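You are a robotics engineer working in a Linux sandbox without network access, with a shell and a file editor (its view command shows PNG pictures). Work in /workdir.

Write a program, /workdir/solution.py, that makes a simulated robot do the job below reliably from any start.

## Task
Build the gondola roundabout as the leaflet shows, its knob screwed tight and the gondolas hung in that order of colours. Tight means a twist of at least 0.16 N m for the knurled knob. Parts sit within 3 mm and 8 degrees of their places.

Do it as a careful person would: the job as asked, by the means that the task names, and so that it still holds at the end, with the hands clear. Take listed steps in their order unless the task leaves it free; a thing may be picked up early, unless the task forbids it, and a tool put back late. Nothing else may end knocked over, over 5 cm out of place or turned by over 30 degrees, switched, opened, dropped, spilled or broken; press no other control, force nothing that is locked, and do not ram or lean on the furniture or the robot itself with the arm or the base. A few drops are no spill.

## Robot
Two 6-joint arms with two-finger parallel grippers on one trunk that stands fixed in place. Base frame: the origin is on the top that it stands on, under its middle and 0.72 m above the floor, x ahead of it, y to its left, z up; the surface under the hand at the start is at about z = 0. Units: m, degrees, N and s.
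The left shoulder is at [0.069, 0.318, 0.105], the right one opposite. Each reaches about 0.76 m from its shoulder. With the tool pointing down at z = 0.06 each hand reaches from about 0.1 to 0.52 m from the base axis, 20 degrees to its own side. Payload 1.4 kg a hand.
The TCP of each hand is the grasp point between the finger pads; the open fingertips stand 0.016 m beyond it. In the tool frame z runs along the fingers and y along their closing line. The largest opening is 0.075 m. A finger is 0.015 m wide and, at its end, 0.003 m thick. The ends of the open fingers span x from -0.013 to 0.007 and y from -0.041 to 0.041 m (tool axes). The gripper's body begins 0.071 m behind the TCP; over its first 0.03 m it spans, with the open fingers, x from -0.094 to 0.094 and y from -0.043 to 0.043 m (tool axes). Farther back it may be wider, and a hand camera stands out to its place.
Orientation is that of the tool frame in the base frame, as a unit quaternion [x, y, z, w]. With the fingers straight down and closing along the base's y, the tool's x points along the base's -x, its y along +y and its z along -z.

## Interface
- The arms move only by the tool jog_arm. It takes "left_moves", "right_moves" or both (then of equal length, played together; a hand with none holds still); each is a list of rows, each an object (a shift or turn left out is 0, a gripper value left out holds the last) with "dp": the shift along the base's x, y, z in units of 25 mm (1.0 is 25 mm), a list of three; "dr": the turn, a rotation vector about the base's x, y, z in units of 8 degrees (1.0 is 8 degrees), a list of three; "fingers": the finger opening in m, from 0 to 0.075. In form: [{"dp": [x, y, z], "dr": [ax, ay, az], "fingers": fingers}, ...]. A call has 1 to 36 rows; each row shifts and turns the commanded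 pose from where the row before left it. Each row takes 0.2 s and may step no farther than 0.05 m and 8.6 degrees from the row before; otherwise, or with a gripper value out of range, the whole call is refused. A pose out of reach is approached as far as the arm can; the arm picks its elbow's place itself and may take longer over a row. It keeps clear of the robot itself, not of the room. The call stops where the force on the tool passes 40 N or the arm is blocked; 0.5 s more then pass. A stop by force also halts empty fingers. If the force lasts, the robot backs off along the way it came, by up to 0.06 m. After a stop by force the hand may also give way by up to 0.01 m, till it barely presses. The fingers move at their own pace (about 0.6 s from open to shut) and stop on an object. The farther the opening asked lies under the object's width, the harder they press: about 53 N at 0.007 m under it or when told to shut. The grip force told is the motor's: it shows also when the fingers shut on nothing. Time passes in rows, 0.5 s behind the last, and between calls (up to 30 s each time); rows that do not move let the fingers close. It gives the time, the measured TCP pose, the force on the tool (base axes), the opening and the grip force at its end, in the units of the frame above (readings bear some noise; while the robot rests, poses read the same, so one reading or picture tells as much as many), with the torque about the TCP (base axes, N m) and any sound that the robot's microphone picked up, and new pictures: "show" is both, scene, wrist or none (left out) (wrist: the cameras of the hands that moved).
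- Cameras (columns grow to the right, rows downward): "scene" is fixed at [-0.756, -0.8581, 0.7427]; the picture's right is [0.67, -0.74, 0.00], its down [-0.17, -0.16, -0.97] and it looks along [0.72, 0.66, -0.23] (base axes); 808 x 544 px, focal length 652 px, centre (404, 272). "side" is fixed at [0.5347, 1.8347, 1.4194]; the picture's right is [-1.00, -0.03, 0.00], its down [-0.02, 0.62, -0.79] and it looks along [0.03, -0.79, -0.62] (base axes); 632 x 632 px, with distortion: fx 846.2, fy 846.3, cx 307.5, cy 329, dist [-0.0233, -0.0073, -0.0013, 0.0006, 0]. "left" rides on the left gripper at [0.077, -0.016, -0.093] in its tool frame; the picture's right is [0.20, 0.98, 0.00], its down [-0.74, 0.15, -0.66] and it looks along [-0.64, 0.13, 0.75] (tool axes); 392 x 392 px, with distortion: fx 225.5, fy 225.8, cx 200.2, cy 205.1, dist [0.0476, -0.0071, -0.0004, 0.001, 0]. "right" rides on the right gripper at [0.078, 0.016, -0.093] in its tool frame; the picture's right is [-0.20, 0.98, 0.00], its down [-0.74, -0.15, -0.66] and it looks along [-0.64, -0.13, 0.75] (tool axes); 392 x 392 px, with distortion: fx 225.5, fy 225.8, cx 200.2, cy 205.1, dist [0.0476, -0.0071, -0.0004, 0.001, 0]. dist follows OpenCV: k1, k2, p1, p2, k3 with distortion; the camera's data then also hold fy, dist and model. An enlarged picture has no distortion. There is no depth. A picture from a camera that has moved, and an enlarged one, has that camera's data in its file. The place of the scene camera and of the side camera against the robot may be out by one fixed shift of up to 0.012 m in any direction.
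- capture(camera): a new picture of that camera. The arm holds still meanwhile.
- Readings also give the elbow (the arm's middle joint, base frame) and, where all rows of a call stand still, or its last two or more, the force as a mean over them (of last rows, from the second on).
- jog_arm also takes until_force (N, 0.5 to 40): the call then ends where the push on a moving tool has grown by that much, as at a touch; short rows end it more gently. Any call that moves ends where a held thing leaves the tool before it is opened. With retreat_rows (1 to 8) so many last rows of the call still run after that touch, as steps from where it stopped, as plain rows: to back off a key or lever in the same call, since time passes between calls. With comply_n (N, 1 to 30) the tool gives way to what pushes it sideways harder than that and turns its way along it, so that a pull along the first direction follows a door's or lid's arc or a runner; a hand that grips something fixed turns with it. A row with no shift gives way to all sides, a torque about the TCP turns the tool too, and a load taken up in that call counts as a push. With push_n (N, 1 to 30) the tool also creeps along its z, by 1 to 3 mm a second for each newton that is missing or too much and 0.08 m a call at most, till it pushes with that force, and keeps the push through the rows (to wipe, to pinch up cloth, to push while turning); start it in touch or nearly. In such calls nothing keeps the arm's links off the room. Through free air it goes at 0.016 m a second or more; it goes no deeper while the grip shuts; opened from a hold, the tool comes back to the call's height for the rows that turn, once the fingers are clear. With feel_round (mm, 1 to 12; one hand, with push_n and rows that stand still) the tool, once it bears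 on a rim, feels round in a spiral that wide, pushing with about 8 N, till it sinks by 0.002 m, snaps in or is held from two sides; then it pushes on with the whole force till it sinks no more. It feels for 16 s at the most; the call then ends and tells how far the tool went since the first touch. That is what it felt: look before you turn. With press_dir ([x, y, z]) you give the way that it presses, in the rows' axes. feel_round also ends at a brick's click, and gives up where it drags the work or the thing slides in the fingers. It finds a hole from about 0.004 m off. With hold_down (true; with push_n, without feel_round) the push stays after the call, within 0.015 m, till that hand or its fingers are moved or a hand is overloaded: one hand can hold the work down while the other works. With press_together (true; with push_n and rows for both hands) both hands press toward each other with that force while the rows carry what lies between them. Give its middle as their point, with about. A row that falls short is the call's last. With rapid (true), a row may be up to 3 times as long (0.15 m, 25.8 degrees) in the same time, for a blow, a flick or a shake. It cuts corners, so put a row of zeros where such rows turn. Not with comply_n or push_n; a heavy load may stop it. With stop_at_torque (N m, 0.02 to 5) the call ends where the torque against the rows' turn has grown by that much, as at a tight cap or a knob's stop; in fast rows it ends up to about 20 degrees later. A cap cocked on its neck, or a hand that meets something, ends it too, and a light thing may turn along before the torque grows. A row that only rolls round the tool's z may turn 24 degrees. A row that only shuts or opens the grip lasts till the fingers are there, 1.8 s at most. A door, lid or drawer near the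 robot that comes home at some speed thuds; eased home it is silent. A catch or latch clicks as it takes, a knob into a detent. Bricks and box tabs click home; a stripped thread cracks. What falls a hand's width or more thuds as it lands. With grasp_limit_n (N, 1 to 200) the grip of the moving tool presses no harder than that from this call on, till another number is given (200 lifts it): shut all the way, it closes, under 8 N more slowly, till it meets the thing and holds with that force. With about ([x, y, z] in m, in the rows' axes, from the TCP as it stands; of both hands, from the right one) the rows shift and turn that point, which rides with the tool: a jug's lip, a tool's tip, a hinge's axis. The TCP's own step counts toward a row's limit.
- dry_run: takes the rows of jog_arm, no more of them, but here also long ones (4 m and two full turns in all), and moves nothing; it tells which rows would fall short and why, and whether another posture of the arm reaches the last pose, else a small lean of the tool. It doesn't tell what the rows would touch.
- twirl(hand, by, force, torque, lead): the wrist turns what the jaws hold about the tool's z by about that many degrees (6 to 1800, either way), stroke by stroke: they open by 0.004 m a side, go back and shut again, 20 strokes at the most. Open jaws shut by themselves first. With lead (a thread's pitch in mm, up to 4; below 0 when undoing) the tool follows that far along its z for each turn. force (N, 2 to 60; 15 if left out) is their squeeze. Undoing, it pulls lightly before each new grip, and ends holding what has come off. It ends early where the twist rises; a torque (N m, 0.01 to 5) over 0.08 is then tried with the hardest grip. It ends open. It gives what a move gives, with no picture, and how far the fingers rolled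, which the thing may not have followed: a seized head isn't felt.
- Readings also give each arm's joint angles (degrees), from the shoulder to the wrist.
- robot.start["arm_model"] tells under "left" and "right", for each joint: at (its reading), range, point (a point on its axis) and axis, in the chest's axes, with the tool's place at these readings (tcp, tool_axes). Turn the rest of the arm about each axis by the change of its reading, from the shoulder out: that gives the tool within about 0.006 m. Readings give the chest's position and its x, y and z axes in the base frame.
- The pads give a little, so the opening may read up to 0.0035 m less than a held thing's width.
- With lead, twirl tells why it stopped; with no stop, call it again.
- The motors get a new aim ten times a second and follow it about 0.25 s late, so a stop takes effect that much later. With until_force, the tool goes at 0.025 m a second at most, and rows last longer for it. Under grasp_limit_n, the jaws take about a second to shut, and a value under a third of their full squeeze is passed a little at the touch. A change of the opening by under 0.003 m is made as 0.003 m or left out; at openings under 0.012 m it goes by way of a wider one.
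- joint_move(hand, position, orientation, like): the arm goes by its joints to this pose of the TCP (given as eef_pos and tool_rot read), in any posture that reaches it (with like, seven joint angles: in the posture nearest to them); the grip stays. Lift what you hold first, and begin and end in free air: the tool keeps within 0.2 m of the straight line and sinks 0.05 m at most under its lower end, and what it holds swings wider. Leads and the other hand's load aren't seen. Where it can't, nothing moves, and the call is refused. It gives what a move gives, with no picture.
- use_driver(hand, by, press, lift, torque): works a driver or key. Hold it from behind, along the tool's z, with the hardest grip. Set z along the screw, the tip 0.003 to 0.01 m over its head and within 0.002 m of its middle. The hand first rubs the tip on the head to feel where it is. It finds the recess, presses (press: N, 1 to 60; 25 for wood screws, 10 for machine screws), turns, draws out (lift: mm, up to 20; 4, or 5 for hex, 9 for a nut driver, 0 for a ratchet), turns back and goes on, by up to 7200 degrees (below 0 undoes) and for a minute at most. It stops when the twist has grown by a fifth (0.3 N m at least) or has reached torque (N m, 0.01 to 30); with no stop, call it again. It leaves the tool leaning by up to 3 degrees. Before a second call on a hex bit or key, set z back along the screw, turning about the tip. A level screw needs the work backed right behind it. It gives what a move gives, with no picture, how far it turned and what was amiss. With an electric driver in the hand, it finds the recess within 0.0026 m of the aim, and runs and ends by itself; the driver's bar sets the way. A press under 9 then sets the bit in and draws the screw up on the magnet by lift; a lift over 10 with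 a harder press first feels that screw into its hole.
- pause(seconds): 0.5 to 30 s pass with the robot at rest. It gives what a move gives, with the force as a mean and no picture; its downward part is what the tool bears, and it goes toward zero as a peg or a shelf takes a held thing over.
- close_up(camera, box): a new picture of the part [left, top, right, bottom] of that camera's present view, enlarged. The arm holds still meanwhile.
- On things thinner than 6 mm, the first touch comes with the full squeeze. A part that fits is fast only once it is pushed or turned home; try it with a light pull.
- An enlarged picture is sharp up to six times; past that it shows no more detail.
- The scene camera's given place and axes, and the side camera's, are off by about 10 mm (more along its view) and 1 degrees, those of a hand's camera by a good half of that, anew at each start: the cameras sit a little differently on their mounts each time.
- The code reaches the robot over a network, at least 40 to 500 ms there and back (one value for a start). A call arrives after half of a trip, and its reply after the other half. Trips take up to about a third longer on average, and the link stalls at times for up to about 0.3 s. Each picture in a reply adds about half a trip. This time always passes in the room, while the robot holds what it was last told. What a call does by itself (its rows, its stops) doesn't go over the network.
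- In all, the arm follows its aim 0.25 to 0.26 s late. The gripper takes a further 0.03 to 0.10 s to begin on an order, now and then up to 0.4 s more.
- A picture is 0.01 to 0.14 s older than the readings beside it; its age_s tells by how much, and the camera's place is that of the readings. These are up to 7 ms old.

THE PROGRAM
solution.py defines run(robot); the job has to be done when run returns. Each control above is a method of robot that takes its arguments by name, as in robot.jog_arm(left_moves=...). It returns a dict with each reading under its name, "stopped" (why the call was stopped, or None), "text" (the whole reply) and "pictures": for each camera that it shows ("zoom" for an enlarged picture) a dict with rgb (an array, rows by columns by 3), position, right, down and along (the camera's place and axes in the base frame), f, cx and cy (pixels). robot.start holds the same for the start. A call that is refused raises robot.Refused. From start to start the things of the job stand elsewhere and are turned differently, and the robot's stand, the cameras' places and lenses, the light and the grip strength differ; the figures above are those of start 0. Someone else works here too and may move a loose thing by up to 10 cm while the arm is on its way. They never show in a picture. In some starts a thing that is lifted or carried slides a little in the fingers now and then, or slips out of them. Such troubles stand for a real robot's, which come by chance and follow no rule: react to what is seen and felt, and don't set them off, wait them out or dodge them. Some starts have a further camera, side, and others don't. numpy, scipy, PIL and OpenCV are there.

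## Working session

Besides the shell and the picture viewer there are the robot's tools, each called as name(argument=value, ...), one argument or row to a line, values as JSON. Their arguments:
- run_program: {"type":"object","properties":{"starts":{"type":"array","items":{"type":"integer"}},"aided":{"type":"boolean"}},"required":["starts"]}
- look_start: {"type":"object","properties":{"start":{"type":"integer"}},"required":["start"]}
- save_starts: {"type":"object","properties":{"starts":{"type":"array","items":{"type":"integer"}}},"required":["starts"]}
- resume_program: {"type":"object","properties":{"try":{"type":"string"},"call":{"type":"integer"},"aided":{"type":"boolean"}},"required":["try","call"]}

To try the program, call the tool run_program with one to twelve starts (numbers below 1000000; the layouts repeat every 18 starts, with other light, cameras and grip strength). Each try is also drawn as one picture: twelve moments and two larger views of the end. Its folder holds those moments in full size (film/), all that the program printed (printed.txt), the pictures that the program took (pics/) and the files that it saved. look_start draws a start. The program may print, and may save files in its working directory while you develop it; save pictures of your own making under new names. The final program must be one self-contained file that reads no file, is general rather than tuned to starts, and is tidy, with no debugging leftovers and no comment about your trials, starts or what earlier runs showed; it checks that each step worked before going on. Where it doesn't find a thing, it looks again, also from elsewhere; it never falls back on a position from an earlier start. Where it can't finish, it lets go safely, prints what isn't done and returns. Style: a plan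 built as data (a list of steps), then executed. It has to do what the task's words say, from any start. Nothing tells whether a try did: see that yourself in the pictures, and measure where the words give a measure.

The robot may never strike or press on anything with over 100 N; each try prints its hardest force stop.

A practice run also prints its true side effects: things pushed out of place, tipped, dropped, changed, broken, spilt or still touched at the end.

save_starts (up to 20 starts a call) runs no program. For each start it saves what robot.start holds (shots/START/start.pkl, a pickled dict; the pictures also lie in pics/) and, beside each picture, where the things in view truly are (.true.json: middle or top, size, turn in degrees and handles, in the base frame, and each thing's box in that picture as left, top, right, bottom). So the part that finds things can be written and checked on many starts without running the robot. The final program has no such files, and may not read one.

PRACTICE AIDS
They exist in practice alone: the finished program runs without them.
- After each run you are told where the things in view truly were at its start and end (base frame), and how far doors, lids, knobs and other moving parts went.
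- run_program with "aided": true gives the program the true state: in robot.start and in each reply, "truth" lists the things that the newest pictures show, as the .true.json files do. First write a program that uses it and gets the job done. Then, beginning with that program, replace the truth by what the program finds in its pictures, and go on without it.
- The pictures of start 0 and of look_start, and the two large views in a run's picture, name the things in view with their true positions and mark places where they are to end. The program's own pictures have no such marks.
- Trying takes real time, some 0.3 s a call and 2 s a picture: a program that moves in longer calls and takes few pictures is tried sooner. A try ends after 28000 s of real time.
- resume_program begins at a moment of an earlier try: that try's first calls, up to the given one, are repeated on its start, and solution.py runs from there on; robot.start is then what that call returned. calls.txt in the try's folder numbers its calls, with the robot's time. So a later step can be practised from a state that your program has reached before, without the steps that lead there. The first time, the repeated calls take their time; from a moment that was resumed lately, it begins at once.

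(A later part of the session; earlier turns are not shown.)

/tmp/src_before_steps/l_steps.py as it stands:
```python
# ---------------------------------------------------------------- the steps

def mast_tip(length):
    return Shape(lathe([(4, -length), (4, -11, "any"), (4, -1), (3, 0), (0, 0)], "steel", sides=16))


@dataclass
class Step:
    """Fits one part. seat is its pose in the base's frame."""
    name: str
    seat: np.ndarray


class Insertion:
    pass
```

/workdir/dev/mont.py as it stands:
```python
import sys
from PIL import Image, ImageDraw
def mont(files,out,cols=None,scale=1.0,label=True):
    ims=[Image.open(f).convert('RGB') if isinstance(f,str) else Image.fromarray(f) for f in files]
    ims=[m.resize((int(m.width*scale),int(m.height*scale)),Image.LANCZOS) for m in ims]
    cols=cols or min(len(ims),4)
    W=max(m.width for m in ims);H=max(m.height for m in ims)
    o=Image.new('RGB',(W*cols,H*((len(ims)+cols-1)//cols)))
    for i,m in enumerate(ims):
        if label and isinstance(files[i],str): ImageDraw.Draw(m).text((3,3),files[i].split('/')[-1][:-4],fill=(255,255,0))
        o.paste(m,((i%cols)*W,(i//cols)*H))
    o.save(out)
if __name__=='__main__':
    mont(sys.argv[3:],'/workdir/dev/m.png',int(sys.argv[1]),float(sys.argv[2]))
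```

```bash
cd /workdir && cat src/j_grasps.py src/k_handling.py
```

```text
# ---------------------------------------------------------------- choosing how to hold a part

GAPE = 5.5 * MM                      # how far each open finger stands off a part
TILTS, SPINS = np.arange(-150, 151, 6), np.arange(0, 360, 15)
EXTRA_CARRY = 4.0                    # what setting a part down on the way costs


@dataclass(eq=False)
class Station:
    """A pose at which a part is taken or left."""
    pose: np.ndarray
    laden: np.ndarray   # the shift from there at which the hand, with the part, is in free air
    empty: np.ndarray   # the same for the hand alone

    @property
    def way(self):
        return np.r_[[self.empty], np.linspace(self.laden, 0, 4)]


def table_station(kind, pose):
    """A part on the table is reached from straight above."""
    rise = 0.055 if lean(pose) < 45 and kind.height - kind.grips[0][0] > 20 else 0.04
    return Station(pose, UP * rise, UP * rise)


@lru_cache(None)
def grasps_of(kind):
    """By grip, tilt and spin: the tool in the part's frame, the part's width, and whether the hand fits there."""
    heights, widths = np.transpose(kind.grips) * MM
    tools = raised(pointing(SPINS, TILTS[:, None]) @ shift(-PINCH), heights[:, None, None])
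    widths = widths[:, None, None] + np.zeros(tools.shape[:3])
    fits = np.ones(widths.shape, bool)
    if kind.shape.period == 180:
        widths[..., SPINS % 180 == 90] = FLAG_THICKNESS * MM
        fits[..., SPINS % 90 > 0] = False
    for grip, (_, width) in enumerate(kind.grips):
        finger = FINGER_BALLS + (0, width * MM / 2 + 2 * MM, 0, 0)
        hand = np.r_[HAND_BALLS, LEFT_CAMERA_BALLS, finger, finger * (1, -1, 1, 1)]
        fits[grip] &= gaps_to([kind.solids], placed(tools[grip], hand)).min(-1) > 1.5 * MM
        if heights[grip] > (kind.height - 4) * MM:
            fits[grip, np.abs(TILTS) > 72] = False
    return tools, widths, fits


def strain(arm, tools, way, hand, ignore):
    """How awkward it is to bring the tool to each of these poses by this way; infinite if it cannot be done."""
    q = arm.kin.joints(shift(way)[:, None] @ tools)
    slack, costs = arm.kin.slack(q).min(0), np.full(len(tools), np.inf)
    for batch in batches(np.flatnonzero((slack > 2) & (np.abs(q[..., 4]).max(0) < 76)), 60):
        gap = arm.clearance(q[:, batch], hand, ignore, alone=True).min(0)
        costs[batch] = np.where(gap > 2 * MM, 0.014 / np.maximum(gap, MM), np.inf)
    return costs + np.nan_to_num(5 / slack.clip(1) + (q[-1, :, 4] / 55) ** 2 + (q[-1, :, 5] / 150) ** 2)


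@dataclass
class Carry:
    """An arm takes a part and brings it to a station."""
    arm: Arm
    tool_in_part: np.ndarray
    width: float
    to: Station


class Chooser:
    """Plans how a part gets from the table to its goal: at once, or set down and taken anew on the way."""

    def __init__(self, room, arms, part):
        self.room, self.arms, self.part, self.kind = room, arms, part, part.kind
        self.tools, self.widths, self.fits = grasps_of(part.kind)

    def costs(self, station):
        """By arm, grip, tilt and spin: how awkward that grasp is at this station."""
        tools = station.pose @ self.tools
        level = np.abs(tools[..., 2, 1]) < (0.2 if lean(station.pose) > 45 else 0.5)
        costs = np.full((len(self.arms),) + self.widths.shape, np.inf)
        for own, arm in zip(costs, self.arms):
            for width in np.unique(self.widths):
                some = self.fits & level & (self.widths == width)
                own[some] = strain(arm, tools[some], station.way, hand_balls(arm.kin, width + 2 * GAPE), [self.part])
        return costs

    def with_symmetry(self, costs):
        """A part may be left in any pose that looks the same, so each grasp costs as little as the best of its like."""
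        like = (SPINS[:, None] - SPINS) % (self.kind.shape.period or 1) == 0
        return np.where(like, costs[..., None, :], np.inf).min(-1)

    def free_spots(self, count):
        """Level, roomy places for setting the part down, near the middle of the table first."""
        radius = max(self.kind.shape.reach, 0.03)
        places = grid(np.arange(0.16, 0.45, 0.01), np.arange(-0.35, 0.6, 0.01), 0.0)
        levels = self.room.level(places[:, None] + heading(np.arange(0, 360, 45)) * min(radius + 0.012, 0.055))
        places[:, 2] = levels.max(1)
        space = np.min([solid.distances(places + UP * 0.015) for group in self.room.obstacles([self.part]) for solid in group], 0)
        worth = np.minimum(space - radius, 0.05) - 0.15 * norm(places - (0.26, 0.02, 0)) + places[:, 2]
        worth[(np.ptp(levels, axis=1) > 0) | (space < 0.92 * radius + 0.006)] = -np.inf
        for _ in range(count):
            if np.isfinite(worth.max()):
                spot = places[worth.argmax()]
                worth[norm(places - spot) < 0.09] = -np.inf
                yield spot

    def relays(self, spot):
        """The stations at which the part could rest on this spot."""
        kind, poses = self.kind, []
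        if kind.steady:
            poses += list(upright(spot, np.arange(0, kind.shape.period or 1, 15)))
        if kind.lying and (self.part.pose is None or lean(self.part.pose) > 45 or not kind.steady):
            lying = raised(turn(2, np.arange(0, 360, 30)) @ turn(1, kind.lying[0]), kind.lying[1] * MM)
            poses += list(shift(spot - apply(lying, kind.shape.middle) * (1, 1, 0)) @ lying)
        return [table_station(kind, pose) for pose in poses
                if gaps_to(self.room.obstacles([self.part]), placed(pose, kind.balls)).min() > 6 * MM]

    def final_costs(self, goal):
        """The costs at the goal, where only a part's first grip will do and the nearer arm is the steadier one."""
        costs, reaches = self.costs(goal), np.array([norm(goal.pose[:3, 3] - arm.kin.foot) for arm in self.arms])
        costs[:, 1:] = np.inf
        return costs + 40 * (reaches - reaches.min())[:, None, None, None]

    def first_carry(self, goal):
        """The first carry of the best plan."""
        start, end = self.costs(table_station(self.kind, self.part.pose)), self.with_symmetry(self.final_costs(goal))
        plans, takes = [(start + end, goal)], {}
        for tried, spot in enumerate(self.free_spots(6)):
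            if min(total.min() for total, _ in plans) < EXTRA_CARRY * (2.2 + 1.5 * tried):
                break
            takes.update({relay: self.costs(relay) for relay in self.relays(spot)})
            leaves = {relay: self.with_symmetry(costs) + EXTRA_CARRY for relay, costs in takes.items()}
            onward = np.min([end] + [leaves[relay] + (takes[relay] + end).min() for relay in takes], 0)
            plans[1:] = [(start + leaves[relay] + (takes[relay] + onward).min(), relay) for relay in takes]
        total, to = min(plans, key=lambda plan: plan[0].min())
        if np.isinf(total.min()):
            raise Trouble(f"no way to hold the {self.part.name} was found")
        arm, *grasp = np.unravel_index(total.argmin(), total.shape)
        debug("carry", self.part.name, self.arms[arm].side, "grip", grasp[0], "tilt", TILTS[grasp[1]], "cost", total.min(), start[(arm, *grasp)], "goal" if to is goal else (to.pose[:3, 3], to.pose[:3, 2]))  # dev
        return Carry(self.arms[arm], self.tools[tuple(grasp)], self.widths[tuple(grasp)], to)


# ---------------------------------------------------------------- taking, carrying and leaving a part

FULL_GRIP = 200
WOBBLES = np.array([pose_of((0, 0, 0), tip) @ turn(2, spin) for spin in np.arange(-12, 13, 3)
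                    for tip in [(0, 0, 0), *(3 * heading(np.arange(0, 360, 60)))]])


def wobbled(shape, pose):
    return upright(apply(pose, shape.middle), bearing(pose[:3, 0])) @ WOBBLES @ shift(-shape.middle)


def sight(arm, thing, pose=None):
    """Makes sure that a thing is about where it should be. Returns its pose as this arm sees it."""
    shape, others, pose = thing.kind.shape, arm.room.shapes([thing]), thing.pose if pose is None else pose
    loose, middle = thing.kind.wobbles and thing.on, apply(pose, shape.middle)
    view, poses = arm.look(middle, shape.reach + 0.015), wobbled(shape, pose) if loose else [pose]
    scores, shifts = slide_across(view, shape, poses, 12 * MM, others)
    off, ray = shifts[scores.argmax()], unit(middle - view.pose[:3, 3])
    off -= ray * np.dot(off * ray, (1, 1, 5)) / np.dot(ray * ray, (1, 1, 5))    # rather aside than higher or lower
    spread = (MM, MM, 0.4 * MM) + ((2, 2, 4) if thing.on else (0.5, 0.5, 4))
    found = fit([view], shape, shift(off) @ poses[scores.argmax()], spread, others, tolerance=1.5 * MM, count=400)
    debug("sight", thing.name, found.score, found.edges, found.colour, found.shown, dmm(pose, found.pose))  # dev
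    keep("sight " + thing.name, (view, pose, found.pose))  # dev
    if found.score < LIKELY:
        raise Trouble(f"the {thing.name} is not where it should be")
    return found.pose


def take(part, carry):
    arm, station = carry.arm, table_station(part.kind, part.pose)
    arm.set_fingers(carry.width + 2 * GAPE)
    arm.go(arm.kin.joints(shift(station.empty) @ part.pose @ carry.tool_in_part))
    part.pose, arm.refuge = sight(arm, part), arm.tool
    tool = part.pose @ carry.tool_in_part
    arm.line(tool, 0.04)
    debug("down", dmm(tool, arm.tool))  # dev
    arm.settle(tool)
    arm.set_fingers(0.0, grasp_limit_n=FULL_GRIP)
    debug("gripped", arm.opening, carry.width, arm.reply[arm.side + "_gripper_force"], dmm(tool, arm.tool))  # dev
    if not 0.6 * carry.width < arm.opening < carry.width + 4 * MM:
        arm.set_fingers(carry.width + 2 * GAPE)
        raise Trouble(f"the fingers did not close on the {part.name}")
    in_tool = inverse(arm.tool) @ part.pose
    in_tool[1, 3] -= apply(in_tool @ carry.tool_in_part, PINCH)[1]    # the fingers centre it
    arm.load, arm.load_in_tool, part.pose = part, in_tool, None
    arm.refuge = shift(station.laden) @ arm.tool
    arm.back_out()


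def deliver(arm, station):
    """Brings the held part to the start of its way into a station. Returns the station, turned as suits the arm."""
    spins = turn(2, np.arange(0, 360, arm.load.kind.shape.period or 5))
    tools = station.pose @ spins @ inverse(arm.load_in_tool)
    costs = strain(arm, tools, station.way, hand_balls(arm.kin, arm.opening + 2 * GAPE), [])
    if np.isinf(costs.min()):
        raise Trouble(f"the {arm.load.name} cannot be brought there as it is held")
    arm.go(arm.kin.joints(shift(station.laden) @ tools[costs.argmin()]))
    arm.refuge = shift(station.laden) @ tools[costs.argmin()]
    return replace(station, pose=station.pose @ spins[costs.argmin()])


def let_go(arm, pose, refuge, on=None):
    """Leaves the held part, which comes to rest in this pose, and withdraws the tool to refuge."""
    arm.set_fingers(arm.opening + 2 * GAPE)
    arm.load.pose, arm.load.on = pose, on
    arm.load, arm.refuge = None, refuge
    arm.back_out()


def set_down(arm, station):
    tool = station.pose @ inverse(arm.load_in_tool)
    arm.line(raised(tool, -2 * MM), 0.03)
    debug("set down", dmm(tool, arm.tool), arm.reply[arm.side + "_contact_force"])  # dev
    let_go(arm, moved(station.pose, difference(tool, arm.tool)[0] * (1, 1, 0)), shift(station.empty) @ arm.tool)


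def put_away(arm):
    """Sets down whatever the arm holds, on any free spot."""
    chooser = Chooser(arm.room, [arm], arm.load)
    for station in (relay for spot in chooser.free_spots(10) for relay in chooser.relays(spot)):
        with suppress(Trouble):
            if arm.load:
                set_down(arm, deliver(arm, station))
    if arm.load:
        raise Trouble(f"the {arm.load.name} could not be set down")


def fetch(arms, part, goal):
    """Brings a part to the start of its way into the goal. Returns the arm that holds it, and the goal as turned."""
    for _ in range(5):
        carry = Chooser(arms[0].room, arms, part).first_carry(goal)
        take(part, carry)
        station = deliver(carry.arm, carry.to)
        if carry.to is goal:
            return carry.arm, station
        set_down(carry.arm, station)
    raise Trouble(f"the {part.name} could not be brought to its place")


@dataclass
class Landmark:
    """What a held part is lined up with."""
    shape: Shape
    pose: np.ndarray
    owner: Thing
    focus: tuple = (0, 0, 0.012)    # the middle and the radius of what the cameras are to show
    radius: float = 0.045


class Watch:
    """Both hands' cameras on a landmark, beside which one hand holds a part."""

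    def __init__(self, arm, station, landmark):
        self.arm, self.part, self.mark = arm, arm.load, landmark
        self.attitude = inverse(landmark.pose) @ station.pose
        self.attitude[:3, 3], self.quality = 0, np.inf
        focus = apply(landmark.pose, landmark.focus)
        own = unit((focus - arm.kin.camera(arm.q)[:3, 3]) * (1, 1, 0))

        def dislike(rays):
            return (4 * np.abs(norm(rays) - 0.2) + 2 * (unit(rays * (1, 1, 0)) @ own + 0.25) ** 2
                    + 3 * (unit(rays)[:, 2] + 0.2) ** 2 + arm.random.uniform(0, 0.2, len(rays)))

        postures = arm.kin.joints(shift(station.way) @ station.pose @ inverse(arm.load_in_tool))
        if not arm.other.face([focus], landmark.radius, dislike, ignore=[landmark.owner], avoid=postures):
            raise Trouble(f"the {arm.other.side} hand cannot see the place")

    def fit(self, views, afresh):
        """The fits of the part and of the landmark, and the pictures with their cameras shifted to suit them."""
        arm, mark, shape = self.arm, self.mark, self.part.kind.shape
        views, others = [copy.copy(view) for view in views], arm.room.shapes([mark.owner])
        pose, mark_pose, loose = arm.tool @ arm.load_in_tool, mark.pose, mark.owner.kind.wobbles
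        if afresh:
            poses = wobbled(mark.shape, mark.pose) if loose else [mark.pose]
            scores, shifts = zip(*(slide_across(view, mark.shape, poses, 9 * MM, [(shape, pose), *others]) for view in views))
            best = np.sum(scores, 0).argmax()
            for view, off in zip(views, shifts):
                view.pose = moved(view.pose, -off[best])
            slips = level_shifts(10 * MM, 0.6 * MM) @ arm.tool[:3, [0, 2, 1]].T
            swings = moved(arm.tool, -shifts[-1][best]) @ shift(PINCH) @ turn(1, np.arange(-20, 21, 4)) @ shift(-PINCH)
            mark_pose = poses[best]
            pose = best_slide(views, shape, swings @ arm.load_in_tool, slips, [(mark.shape, mark_pose), *others], blur=3)[1]
        spreads = [[4 * MM] * 3 + [6] * 3, [1e-6] * 3 + [2 if loose else 1e-3] * 3]
        return *fit_together(views, (shape, mark.shape), (pose, mark_pose), spreads, others, (1 + loose) * MM), views

    def measure(self, point=(0, 0, 0)):
        """Where a point of the held part is in the landmark's frame. Each arm's model is shifted to agree."""
        arm, mark = self.arm, self.mark
        views = [looker.look(apply(mark.pose, mark.focus), mark.radius) for looker in (arm.other, arm)]
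        fits = [self.fit(views, afresh=False)]
        if fits[0][0].score * fits[0][1].score < 0.8 * self.quality:
            fits.append(self.fit(views, afresh=True))
        keep("measure " + self.part.name, (views, arm.tool, arm.load_in_tool, mark, max(fits, key=lambda some: some[0].score * some[1].score)))  # dev
        found, beside, views = max(fits, key=lambda some: some[0].score * some[1].score)
        debug("measure", [(round(float(a.score), 2), round(float(b.score), 2)) for a, b, _ in fits], dmm(arm.tool @ arm.load_in_tool, found.pose), [((v.pose - v.kin.camera(v.q))[:3, 3] / MM).round(1).tolist() for v in views], difference(mark.pose, beside.pose)[1].round(1))  # dev
        if min(found.score, beside.score) < 0.75 * LIKELY:
            raise Trouble(f"the {self.part.name} and its place are not both to be seen")
        self.quality = found.score * beside.score
        for view in views:
            view.kin.stand = moved(view.kin.stand, (view.pose - view.kin.camera(view.q))[:3, 3])
        arm.room.move(mark.owner, beside.pose @ inverse(mark.pose) @ mark.owner.pose)
        arm.load_in_tool, mark.pose = inverse(arm.tool) @ found.pose, beside.pose
        return apply(inverse(mark.pose) @ found.pose, point)

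    def tool_for(self, foot):
        """The tool's pose when the part stands straight with its foot here in the landmark's frame."""
        return self.mark.pose @ shift(foot) @ self.attitude @ inverse(self.arm.load_in_tool)

    def line_up(self, foot, allowed, point=np.zeros(3)):
        """Brings the part's foot there, till a point of it is off by less than allowed along the landmark's axes."""
        arm = self.arm
        for _ in range(8):
            miss = self.measure(point) - foot - point
            goal = self.tool_for(foot)
            skew = norm(difference(arm.tool, goal)[1])
            debug("  miss", miss / MM, skew)  # dev
            if norm(miss / allowed) < 1 and skew < 3:
                return
            if norm(miss) > 3 * MM or skew > 2:
                arm.line(goal, 0.025)
            arm.settle(goal, apply(arm.load_in_tool, point), 1.6 * (self.mark.pose[:3, :3] / allowed).T)
        raise Trouble(f"the {self.part.name} could not be lined up")


def inspect(arms, part):
    """Makes sure, from one side after another if need be, that a fitted part sits in its place."""
    seat, eyes = inverse(part.on.pose) @ part.pose, []
    targets = np.r_[[part.middle], apply(part.on.pose, heading(np.arange(0, 360, 90)) * 0.07)]

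    def dislike(rays):
        return (4 * np.abs(norm(rays) - 0.24) + 2 * (unit(rays)[:, 2] + 0.35) ** 2
                + sum(np.maximum(unit(rays) @ eye, 0) ** 4 for eye in eyes))

    for arm in arms * 2:
        with suppress(Trouble):
            if arm.face(targets, 0.035, dislike, ignore=[part, arm.room.base]):
                eyes.append(unit(part.middle - arm.kin.camera(arm.q)[:3, 3]))
                expected = sight(arm, part.on) @ seat
                middle = shift(part.kind.shape.middle)
                by, rotvec = difference(expected @ middle, sight(arm, part, expected) @ middle)
                debug("inspect", part.name, norm(np.cross(by, eyes[-1])) / MM, norm(rotvec))  # dev
                if norm(np.cross(by, eyes[-1])) < 3 * MM and norm(rotvec) < 8:
                    return
    part.pose = part.on = None
    raise Trouble(f"the {part.name} is not in its place")
```

```bash
cd /workdir && cat src/l_steps.py dev/harness.py dev/build.py dev/sub.py
```

```text
# ---------------------------------------------------------------- the kinds of step (their lengths in mm)

def free_stretch(arm, tools, part):
    """The postures for these tool poses, as far as the arm can follow them and still open its fingers."""
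    q = arm.kin.joints(tools)
    able = (arm.kin.slack(q) > 1.5) & (np.abs(q[:, 4]) < 78)
    free = arm.clearance(np.nan_to_num(q), hand_balls(arm.kin, arm.opening + 2 * GAPE), [part]) > 1.5 * MM
    return q[np.cumprod(able & free, dtype=bool)]


@dataclass
class Step:
    name: str   # of the part

    def do(self, room, arms):
        part = room.things[self.name]
        carrier, seat = self.place(room)
        if part.pose is not None and not part.on:
            arms = [self.fit(room, arms, part).other]
        part.on, part.pose = carrier, carrier.pose @ seat    # if it was not found, it may have slipped into its place
        inspect([arms[0], arms[0].other], part)


class Insertion(Step):
    """A part that goes straight down into its place."""

    def fit(self, room, arms, part):
        mark, seat = self.landmark(room), room.base.pose @ self.place(room)[1]
        depth = mark.pose[2, 3] - seat[2, 3]
        lowest = raised(seat, max(depth - 36 * MM, 0))
        above = UP * (min(depth, 36 * MM) + 18 * MM)
        arm, goal = fetch(arms, part, Station(lowest, above, above))
        for attempt in range(3):
            watch = Watch(arm, goal, mark)
            watch.line_up(UP * 4.5 * MM, np.array([0.8, 0.8, 3.5]) * MM)
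            if self.enter(arm, watch):
                break
            arm.line(arm.refuge)
        else:
            raise Trouble(f"the {part.name} does not go in")
        foot = apply(inverse(mark.pose) @ arm.tool, arm.load_in_tool[:3, 3])[2]
        way = free_stretch(arm, watch.tool_for(np.outer(np.linspace(foot, -depth - 1.5 * MM, 60), UP)), part)
        if len(way):
            arm.line(arm.kin.tool(way[-1]), 0.03)
        debug("low", dmm(seat, arm.tool @ arm.load_in_tool), *F(arm))  # dev
        self.secure(arm, seat)
        let_go(arm, seat, watch.tool_for(UP * 18 * MM), room.base)
        return arm

    @staticmethod
    def enter(arm, watch):
        """Lowers the part a little, and tells whether it has gone in."""
        foot = apply(inverse(watch.mark.pose) @ arm.tool, arm.load_in_tool[:3, 3])
        for beyond in (6 * MM, 9 * MM):
            arm.line(raised(arm.tool, -foot[2] - beyond), 0.015)
            foot = watch.measure()
            debug("entered", foot / MM, *F(arm))  # dev
            if foot[2] < -2.2 * MM:
                return norm(foot[:2]) < 4 * MM
        return False

    def secure(self, arm, seat):
        """What is left to do before the part is let go."""


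@dataclass
class Plug(Insertion):
    socket: str

    def place(self, room):
        x, y, _ = SOCKETS[self.socket]
        return room.base, shift(np.array([x * SOCKET_OFFSET, y * SOCKET_OFFSET, PLATE_TOP - SOCKET_DEPTH]) * MM)

    def landmark(self, room):
        shape = Shape(lathe([(12.95, 0.2), (5.3, 0.2, "white"), (4.35, -0.8)], SOCKETS[self.socket][2]))
        return Landmark(shape, raised(room.base.pose @ self.place(room)[1], SOCKET_DEPTH * MM), room.base)


@dataclass
class SlideOnMast(Insertion):
    height: float
    yaw: float = 0

    def place(self, room):
        return room.base, upright(UP * self.height * MM, self.yaw)

    def landmark(self, room):
        bare = np.clip(MAST_TOP - self.height, 12, 30)
        shape = Shape(lathe([(4, -bare), (4, -11, "any"), (4, -1), (3, 0), (0, 0)], "steel", sides=16))
        return Landmark(shape, raised(room.base.pose, MAST_TOP * MM), room.base)


def spin_of(arm, tool_in_part):
    return bearing((arm.tool @ inverse(tool_in_part))[:3, 0])


def screw(arm, knob, centre, tool_in_knob, degrees, **options):
    """Turns the tool clockwise round the knob, by as many of these degrees as it can. Tells whether nothing stopped it."""
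    spins = spin_of(arm, tool_in_knob) - degrees * eased(int(abs(degrees) / 6) + 2)
    way = free_stretch(arm, upright(centre, spins) @ tool_in_knob, knob)
    return len(way) == 0 or arm.glide(way, **options)


@dataclass
class StartOnThread(SlideOnMast):

    def secure(self, arm, seat):
        screw(arm, arm.load, seat[:3, 3] - UP * 3 * MM, inverse(arm.load_in_tool), 50, stop_at_torque=0.25)


@dataclass
class Tighten(Step):
    height: float
    twist: float

    def do(self, room, arms):
        knob, seat = room.things[self.name], raised(room.base.pose, self.height * MM)
        knob.on, knob.pose = room.base, seat if knob.pose is None else knob.pose
        chooser = Chooser(room, arms, knob)
        costs = chooser.final_costs(Station(knob.pose, UP * 0.025, UP * 0.025)) + 0.3 * np.abs(TILTS - 42)[:, None]
        number, *grasp = np.unravel_index(costs.argmin(), costs.shape)
        arm, tool_in_knob = arms[number], raised(chooser.tools[tuple(grasp)], 1.5 * MM)
        arm.set_fingers(2 * (knob.kind.radius * MM + GAPE))
        arm.go(arm.kin.joints(raised(knob.pose @ tool_in_knob, 0.025)))
        arm.refuge = arm.tool
        self.wind(arm, knob, tool_in_knob)
        arm.back_out()
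        knob.pose = seat
        inspect([arm.other, arm], knob)

    def wind(self, arm, knob, tool_in_knob):
        """Screws the knob down stroke by stroke. The grip is such that the pads slip before the thread suffers."""
        gape, grip, idle = arm.opening, 32, [0.06]
        middle, centre = spin_of(arm, tool_in_knob), sight(arm, knob)[:3, 3]
        arm.line(upright(centre, middle) @ tool_in_knob, 0.04)
        for _ in range(45):
            screw(arm, knob, centre, tool_in_knob, wrap(spin_of(arm, tool_in_knob) - middle) - 52)
            arm.regain_aim()
            centre = sight(arm, knob)[:3, 3]
            knob.pose = raised(knob.pose, centre[2] - knob.pose[2, 3])
            arm.settle(upright(centre, spin_of(arm, tool_in_knob)) @ tool_in_knob, gauge=np.eye(3) / (2 * MM))
            arm.set_fingers(0.0, grasp_limit_n=grip)
            try:
                free = screw(arm, knob, centre, tool_in_knob, 100, stop_at_torque=0.22)
                debug("stroke", free, (knob.pose[2, 3] - arm.room.base.pose[2, 3]) / MM, spin_of(arm, tool_in_knob) - middle, *F(arm))  # dev
                if free and arm.torque[2] < np.median(idle) + 0.12:
                    idle.append(arm.torque[2])
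                    continue
                for _ in range(5):
                    screw(arm, knob, centre, tool_in_knob, 3.5, rest=3)
                    debug("wring", *F(arm), np.median(idle), arm.reply[arm.side + "_gripper_force"])  # dev
                    if arm.torque[2] - np.median(idle) > 1.6 * self.twist:
                        return
                grip = min(grip + 4, 44)
            finally:
                arm.set_fingers(gape)
        raise Trouble(f"the {knob.name} does not get tight")


@dataclass
class Hang(Step):
    fork: int   # counted clockwise

    SEAT = np.array([76.3, 0, -52]) * MM
    ROD, HEAD, LIFT, OUT = UP * 49 * MM, UP * 60 * MM, UP * 8 * MM, np.array([MM, 0, 0])

    def place(self, room):
        return room.things["wheel"], turn(2, -60 * self.fork) @ shift(self.SEAT)

    def fit(self, room, arms, part):
        wheel, lifted = room.things["wheel"], self.SEAT + self.LIFT
        fork = wheel.pose @ turn(2, -60 * self.fork)
        mark = Landmark(wheel.kind.shape, fork, wheel, (0.075, 0, -0.005), 0.068)
        arm, goal = fetch(arms, part, Station(fork @ shift(self.SEAT), fork[:3, :3] @ (36 * self.OUT + self.LIFT), UP * 0.025))
        for attempt in range(3):
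            watch = Watch(arm, goal, mark)
            watch.line_up(lifted + 22 * self.OUT, np.array([2.2, 0.8, 2]) * MM, self.ROD)
            arm.line(moved(arm.tool, mark.pose[:3, :3] @ (-10 * self.OUT)), 0.015)
            left = watch.measure(self.ROD) - self.ROD - lifted
            debug("entered", left / MM, *F(arm))  # dev
            if left[0] < 15.5 * MM and abs(left[1]) < 3 * MM:
                break
            arm.line(arm.refuge)
        else:
            raise Trouble(f"the {part.name} does not go into its fork")
        arm.line(watch.tool_for(lifted), 0.015)
        watch.line_up(lifted - UP * MM, np.array([1, 1.5, 2.5]) * MM, self.HEAD)
        arm.line(moved(arm.tool, UP * MM - self.LIFT), 0.015)
        debug("low", (watch.measure(self.HEAD) - self.HEAD - self.SEAT) / MM, *F(arm))  # dev
        let_go(arm, mark.pose @ shift(self.SEAT), shift(goal.empty) @ arm.tool, wheel)
        return arm


# ---------------------------------------------------------------- the job

PLAN = [
    Plug("blue flag", socket="near right"),
    Plug("red flag", socket="near left"),
    Plug("fir 1", socket="far right"),
    Plug("fir 2", socket="far left"),
    SlideOnMast("house", height=21),
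    SlideOnMast("roof", height=51),
    SlideOnMast("long sleeve", height=73),
    SlideOnMast("short sleeve", height=109),
    SlideOnMast("ring", height=133),
    SlideOnMast("wheel", height=142, yaw=-90),
    StartOnThread("knob", height=174.5),
    Tighten("knob", height=166, twist=0.16),
    Hang("blue gondola", fork=0),
    Hang("yellow gondola", fork=1),
    Hang("red gondola", fork=2),
    Hang("purple gondola", fork=3),
    Hang("orange gondola", fork=4),
    Hang("green gondola", fork=5),
]
ATTEMPTS = 5


class Builder:

    def __init__(self, robot):
        self.room = Room(dict.fromkeys(step.name for step in PLAN))
        self.arms = [Arm(robot, self.room, side) for side in ("left", "right")]
        self.arms[0].other, self.arms[1].other = self.arms[::-1]
        self.surveyor = Surveyor(self.room, self.arms)

    def clear_hands(self):
        """Withdraws both hands, sets down what they hold, and sends them home."""
        for arm in self.arms:
            with suppress(Trouble):
                arm.back_out()
            arm.kin.set_calibration(arm.kin.calibration)
        for arm in self.arms:
            if arm.load:
                put_away(arm)
        for arm in self.arms:
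            arm.go(arm.home)
            arm.set_fingers(0.0)

    def carry_out(self, step):
        for attempt in range(ATTEMPTS):
            try:
                debug("=====", step, attempt)  # dev
                keep("step", self)  # dev
                if attempt:
                    self.clear_hands()
                    self.surveyor.take_stock()
                for arm in self.arms:
                    arm.kin.set_calibration(arm.kin.calibration)
                step.do(self.room, self.arms)
                return
            except Trouble as trouble:
                debug("TROUBLE", trouble)  # dev
                print(f"{step}: {trouble}")
        raise Trouble(f"{step} failed {ATTEMPTS} times")


def run(robot):
    robot = _begin(robot)  # dev
    builder, to_do = Builder(robot), list(PLAN)
    try:
        builder.surveyor.survey()
        while to_do:
            builder.carry_out(to_do[0])
            print(f"Done: {to_do.pop(0)}")
    except (Trouble, robot.Refused) as trouble:
        print(f"Giving up: {trouble}", *(f"Not done: {step}" for step in to_do), sep="\n")
    with suppress(Trouble):
        builder.clear_hands()
    keep("end", builder)  # dev
# ---- development harness (never in the final program)
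import pickle as _pickle, sys as _sys, time as _time, os as _os, traceback as _tb, io as _io
cv2.setNumThreads(0)
np.set_printoptions(precision=3,suppress=True,linewidth=220)
class _Pk(_pickle.Pickler):
    def persistent_id(s,o):
        if isinstance(o,type) and globals().get(o.__name__) is o and o.__module__==Kind.__module__: return ('c',o.__name__)
        if isinstance(o,Kind): return ('k',[n for n,k in KINDS.items() if k is o][0])
        if isinstance(o,_Rec): return ('r',0)
class _Un(_pickle.Unpickler):
    def persistent_load(s,p): return {'c':lambda:globals()[p[1]],'k':lambda:KINDS[p[1]],'r':lambda:_G.get('robot')}[p[0]]()
_G={}
def _vstate(v):
    d=dict(v.__dict__);d['cache']={};d['clear']=np.packbits(d['clear']);return d
def _vset(v,d):
    v.__dict__.update(d);v.clear=np.unpackbits(v.clear)[:v.size.prod()].reshape(v.size[::-1]).copy()
View.__getstate__=_vstate;View.__setstate__=_vset
def save(name,obj):
    with open(name+'.pkl','wb') as f: _Pk(f).dump(obj)
def load(path):
    with open(path,'rb') as f: o=_Un(f).load()
    if hasattr(o,'room'): o.room.kins=[a.kin for a in o.arms]
    return o
def debug(*a):
    r=_G.get('robot')
    print(*([f'[{r.n} t{r.t:.0f} c{_time.process_time():.0f}]'] if r else []),*[round(float(x),3) if isinstance(x,(float,np.floating)) else x for x in a],file=_G.get('log',_sys.stdout),flush=True)
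def keep(tag,obj):
    if 'robot' in _G: save(f'k{_G["robot"].n:04d}_{tag}'.replace(' ','_'),obj)
class _Rec:
    def __init__(s,robot): s.r=robot;s.start=robot.start;s.Refused=robot.Refused;s.n=0;s.t=0;s.truth={};s.firs=[];s.last=robot.start
    def __getattr__(s,name):
        def call(**k):
            r=getattr(s.r,name)(**k);s.n+=1;s.t=r.get('time_s',s.t)
            _pickle.dump((s.n,name,k,{a:b for a,b in r.items() if a not in ('pictures','text')},_G.pop('aims',None)),_G['calls']);_G['calls'].flush()
            for t in r.get('truth') or []:
                key=t['name'];old=s.truth.get(key);c=np.array(t['centre'])
                if key=='toy fir':
                    if not any(norm(c-o)<.004 for o in s.firs): s.firs.append(c);old=dict(centre=[0,0,0]) if len(s.firs)>2 else None
                    else: old=None
                if old and norm(c-old['centre'])>.004 and min(norm(c-np.array(s.last[h+'_eef_pos'])) for h in ('left','right'))>.07: debug('TRUTH moved',key,old['centre'],t['centre'],t.get('yaw'),t.get('tilt'))
                s.truth[key]=t
            if 'left_eef_pos' in r: s.last=r
            for a,b in r.items():
                if b and not a.startswith(('left_','right_','chest','text','time','pict','truth','left joints','right joints')): debug('NOTE',a,b)
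            return r
        return call
def _begin(robot):
    _G['robot']=_Rec(robot);_G['log']=open('log.txt','w');_G['calls']=open('calls.pkl','wb')
    _G['layout']=int(np.argmin(norm(np.array(KEYS)-np.r_[robot.start['left_eef_pos'],robot.start['right_eef_pos']])))
    return _G['robot']
def resume(robot,path):
    robot=_begin(robot);S=load(path)
    for a in S.arms: a.read(robot.start)
    return S
def resume_found(robot):
    robot=_begin(robot);S=load(f'/workdir/dev/found{_G["lay"]}.pkl');S.room.unseen=[];S.views=[]
    for a in S.arms: a.robot=robot;a.read(robot.start);a.lead=np.zeros(6);a.stickiness=np.zeros((6,2))
    return S
def dmm(a,b):
    by,rot=difference(a,b);return '%s mm %s deg'%(np.round(by/MM,2).tolist(),np.round(rot,2).tolist())
def resume_state(robot,path):
    robot=_begin(robot);H=load(path)
    for a in H.arms: a.robot=robot;a.read(robot.start)
    return H
class Handler: pass
def F(arm): return arm.reply.get(arm.side+'_mean force',arm.reply[arm.side+'_contact_force']),arm.reply[arm.side+'_torque']
import glob,sys,re,dis,builtins,types
src=''.join(open(f).read() for f in sorted(glob.glob('/workdir/src/*.py')))
if sys.argv[1:]==['final']:
    out=''.join(l for l in src.splitlines(True) if not l.rstrip().endswith('# dev')).rstrip()+'\n'
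else:
    out="import os\nos.environ['OPENBLAS_NUM_THREADS']='1'\n"+src+''.join(open('/workdir/dev/'+f+'.py').read()+'\n' for f in ['keys','harness']+sys.argv[1:])
code=compile(out,'solution.py','exec');G={'__name__':'__main__'};exec(code,G)
def walk(c):
    for i in dis.get_instructions(c):
        if i.opname=='LOAD_GLOBAL' and i.argval not in G and not hasattr(builtins,i.argval): print('UNDEFINED',i.argval,'in',c.co_name)
    for k in c.co_consts:
        if isinstance(k,types.CodeType): walk(k)
walk(code)
open('/workdir/solution.py','w').write(out);print(len(out.splitlines()),'lines')
def sub(f,a,b):
    import glob
    f=glob.glob(f'/workdir/src/{f}_*.py')[0] if len(f)==1 else f
    s=open(f).read();assert s.count(a)==1,(f,s.count(a),a);open(f,'w').write(s.replace(a,b))
def between(f,a,b,new):
    import glob
    f=glob.glob(f'/workdir/src/{f}_*.py')[0] if len(f)==1 else f
    s=open(f).read();assert s.count(a)==1,(f,s.count(a),a);i=s.index(a);j=s.index(b,i+1) if b else len(s);open(f,'w').write(s[:i]+new+s[j:])
```

```bash
cd /workdir && mkdir -p bak && cp -r src bak/src_v1 && python dev/build.py && cat dev/t22.py dev/t33.py dev/lib.py | head -90; df -h /workdir | tail -1; du -sh runs
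```

```text
2464 lines
from lib import *
import io
from lib import _G
def goals(room):
    B=room.base.pose;G={}
    for n,k in (('blue flag','near right'),('red flag','near left'),('fir 1','far right'),('fir 2','far left')):
        x,y,_=SOCKETS[k];G[n]=(B@shift(np.array([x*78,y*78,9])*MM),None,np.outer([.035,.015,0],UP))
    for n,z in (('house',21),('roof',51),('long sleeve',73),('short sleeve',109),('ring',133),('wheel',142),('knob',166)):
        zz=max(z,142);G[n]=(B@shift(UP*z*MM),B@shift(UP*zz*MM),np.outer([.192-zz*MM,.178-zz*MM,0],UP))
    for i,c in enumerate(("blue","yellow","red","purple","orange","green")):
        P=B@turn(2,-90-60*i)@shift((.0765,0,.09));G[c+' gondola']=(P,None,np.array([P[:3,0]*.028+UP*.008,P[:3,0]*.014+UP*.008,UP*.022,0*UP]))
    return G
for s in map(int,sys.argv[1:]):
    S=load(f'found{s}.pkl');room=S.room;room.unseen=[];t0=time.time();out=[]
    if room.things['fir 2'].pose is None:
        t=[t for t in truth(s) if t['tilt']==102][0];P=turn(2,{5:2,11:5}[s])@turn(1,102);room.things['fir 2'].pose=shift(np.array(t['centre'])+{5:(.013,.003,0),11:(0,0,0)}[s]-apply(P,UP*.0345))@P
    for n,(final,at,way) in goals(room).items():
        part=room.things[n];goal=Station(final if at is None else at,way);o=[]
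        bias=np.zeros((2,len(part.kind.grips),1,1));bias[1]+=10;bias[:,1:]=np.inf
        for i in range(4):
            _G['log']=io.StringIO()
            try:c=Chooser(room,S.arms,part).first_carry(goal,bias)
            except Trouble: o.append('NONE');break
            w=_G['log'].getvalue().split(' grip ')[1].split();o.append('%s%s%s:%.0f(%.0f)'%(c.arm.side[0],'b' if w[0]=='1' else '',w[2],float(w[4]),float(w[5])))
            if c.to is goal:break
            part.pose=c.to.pose
        part.pose=final;out.append(n[:3]+n.split()[-1][0]+' '+' '.join(o))
    print(s,'%.0fs'%(time.time()-t0),' | '.join(out),flush=True)
from lib import *
S=load('../runs/033_start12/k0691_end.pkl');room=S.room;arm=S.arms[0];wheel=room.things['wheel']
fork=wheel.pose@turn(2,-120);out=fork[:3,0];station=Station(fork@shift((.0763,0,-.052)),out*.028+UP*.008,UP*.025)
spins = turn(2, np.arange(0, 360, 5));tools = station.pose @ spins @ inverse(arm.load_in_tool)
costs = strain(arm, tools, station.way, hand_balls(arm.kin, arm.opening + 2 * GAPE), [])
goal=arm.kin.joints(shift(station.laden) @ tools[costs.argmin()]);print(arm.q,goal,costs.min())
q=np.linspace(arm.q,goal,30);print((arm.clearance(q)/MM).round(0))
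for p in (arm.q,goal):
    b=arm.body(p)[3:];print([(t.name,round(gaps_to([t.solids],b).min()/MM)) for t in room.standing() if gaps_to([t.solids],b).min()<.039],gaps_to([room.fixtures],b).min(),guard_gap(arm.kin,p,arm.hand()))
t=time.time();print(arm.route(goal),time.time()-t)
t=time.time();arm.clearance(q);print(time.time()-t)
import glob,pickle,sys,os,json,time
os.environ.setdefault('OPENBLAS_NUM_THREADS','1')
sys.path.insert(0,'/workdir/dev')
for _f in sorted(glob.glob('/workdir/src/*.py')): exec(compile(open(_f).read(),_f,'exec'),globals())
for _f in ('keys','harness'): exec(compile(open(f'/workdir/dev/{_f}.py').read(),f'/workdir/dev/{_f}.py','exec'),globals())
from mont import mont
def load_survey(run):
    s=int(run.split('start')[-1]); st=pickle.load(open(f'/workdir/shots/{s}/start.pkl','rb'))
    kins={h:Kinematics(h,st) for h in ('left','right')}
    D=[pickle.load(open(f,'rb')) for f in sorted(glob.glob(run+'/c[lr]*.pkl'))]
    for h,k in kins.items():
        Ms=[inverse(pose_of(d[h+'_eef_pos'],Rotation.from_quat(d[h+'_tool_rot']).as_rotvec(degrees=True)))@camera_pose(d['pic']) for d in D if d['cam']==h]
        k.told_mount=moved(k.told_mount,*np.median([difference(k.told_mount,m) for m in Ms],0));k.set_calibration(np.zeros(20));k.camera_in_tool=k.told_mount
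    V=[View(d['pic'],kins[d['cam']],d[d['cam']+'_opening']) for d in D]
    for v in V: v.hide_own_gripper(.012)
    T={}
    for d in D:
        for t in d['truth'] or []: T[(t['name'],tuple(np.round(t['centre'],2)))]=t
    return kins,V,list(T.values())
def draw(v,items,S=2,n=500):
    im=cv2.resize(v.rgb,None,fx=S,fy=S,interpolation=cv2.INTER_CUBIC)
    for sh,pose in items:
        m=edge_marks(v,sh,pose,n)
        for p in m[1][v.shows(m[1])&(v.depth(apply(pose,m[0]))>.02)]:
            u,w=((p+.5)*S-.5).round().astype(int);im[w,u]=(0,255,255)
    return im
def basecal(s):
    kins,V,T=load_survey(f'/workdir/runs/008_start{s}')
    pose,found=locate_base(V,.009);base=Thing('base',KINDS['base'],pose)
    calibrate(list(kins.values()),[(base,e) for e in found],4)
    for tol in (.003,.001,.0002):
        S=[(base,find_edges(v,base.kind.shape,base.pose,tol,count=500).weigh(base.pose)) for v in V];S=[x for x in S if len(x[1].points)>50]
        calibrate(list(kins.values()),S,2)
    return kins,V,T,base
def ortho(V,frame,z=0,xr=(-.35,.45),yr=(-.85,.7),res=.001):
    G=np.stack(np.meshgrid(np.arange(xr[1],xr[0],-res),np.arange(yr[1],yr[0],-res),z,indexing='ij'),-1)[:,:,0];X=apply(frame,G)
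    best=np.zeros(X.shape[:2]);im=np.zeros(X.shape,np.uint8)
    for v in V:
        p=v.project(X);r=X-v.pose[:3,3];w=v.shows(p)*(v.depth(X)>.6*norm(r))*(-unit(r)[...,2]);m=w>best;im[m]=sample(v.rgb,p)[m];best=np.maximum(best,w)
    for x in np.arange(np.ceil(xr[0]*10+.01)/10,xr[1],.1):
        u=int(round((xr[1]-x)/res));im[u,::4]=255;cv2.putText(im,'%.1f'%x,(0,u),0,.4,(255,255,0))
    for y in np.arange(np.ceil(yr[0]*10+.01)/10,yr[1],.1):
        u=int(round((yr[1]-y)/res));im[::4,u]=255;cv2.putText(im,'%.1f'%y,(u,10),0,.4,(255,255,0))
    return im
def truth(s):
    T={}
    for f in glob.glob(f'/workdir/shots/{s%18}/pics/*.true.json'):
        for t in json.load(open(f))['things']: T[(t['name'],tuple(np.round(t['centre'],2)))]=t
    return list(T.values())
TN={'roundabout base':'base','toy fir':'fir','red slalom flag':'red flag','blue slalom flag':'blue flag','station house':'house','station roof':'roof','long mast sleeve':'long sleeve','short mast sleeve':'short sleeve','bearing ring':'ring','lift wheel':'wheel'}
def true_things(s):
/dev/vda        252G  4.3G   77G   6% /
2.4G	runs
```

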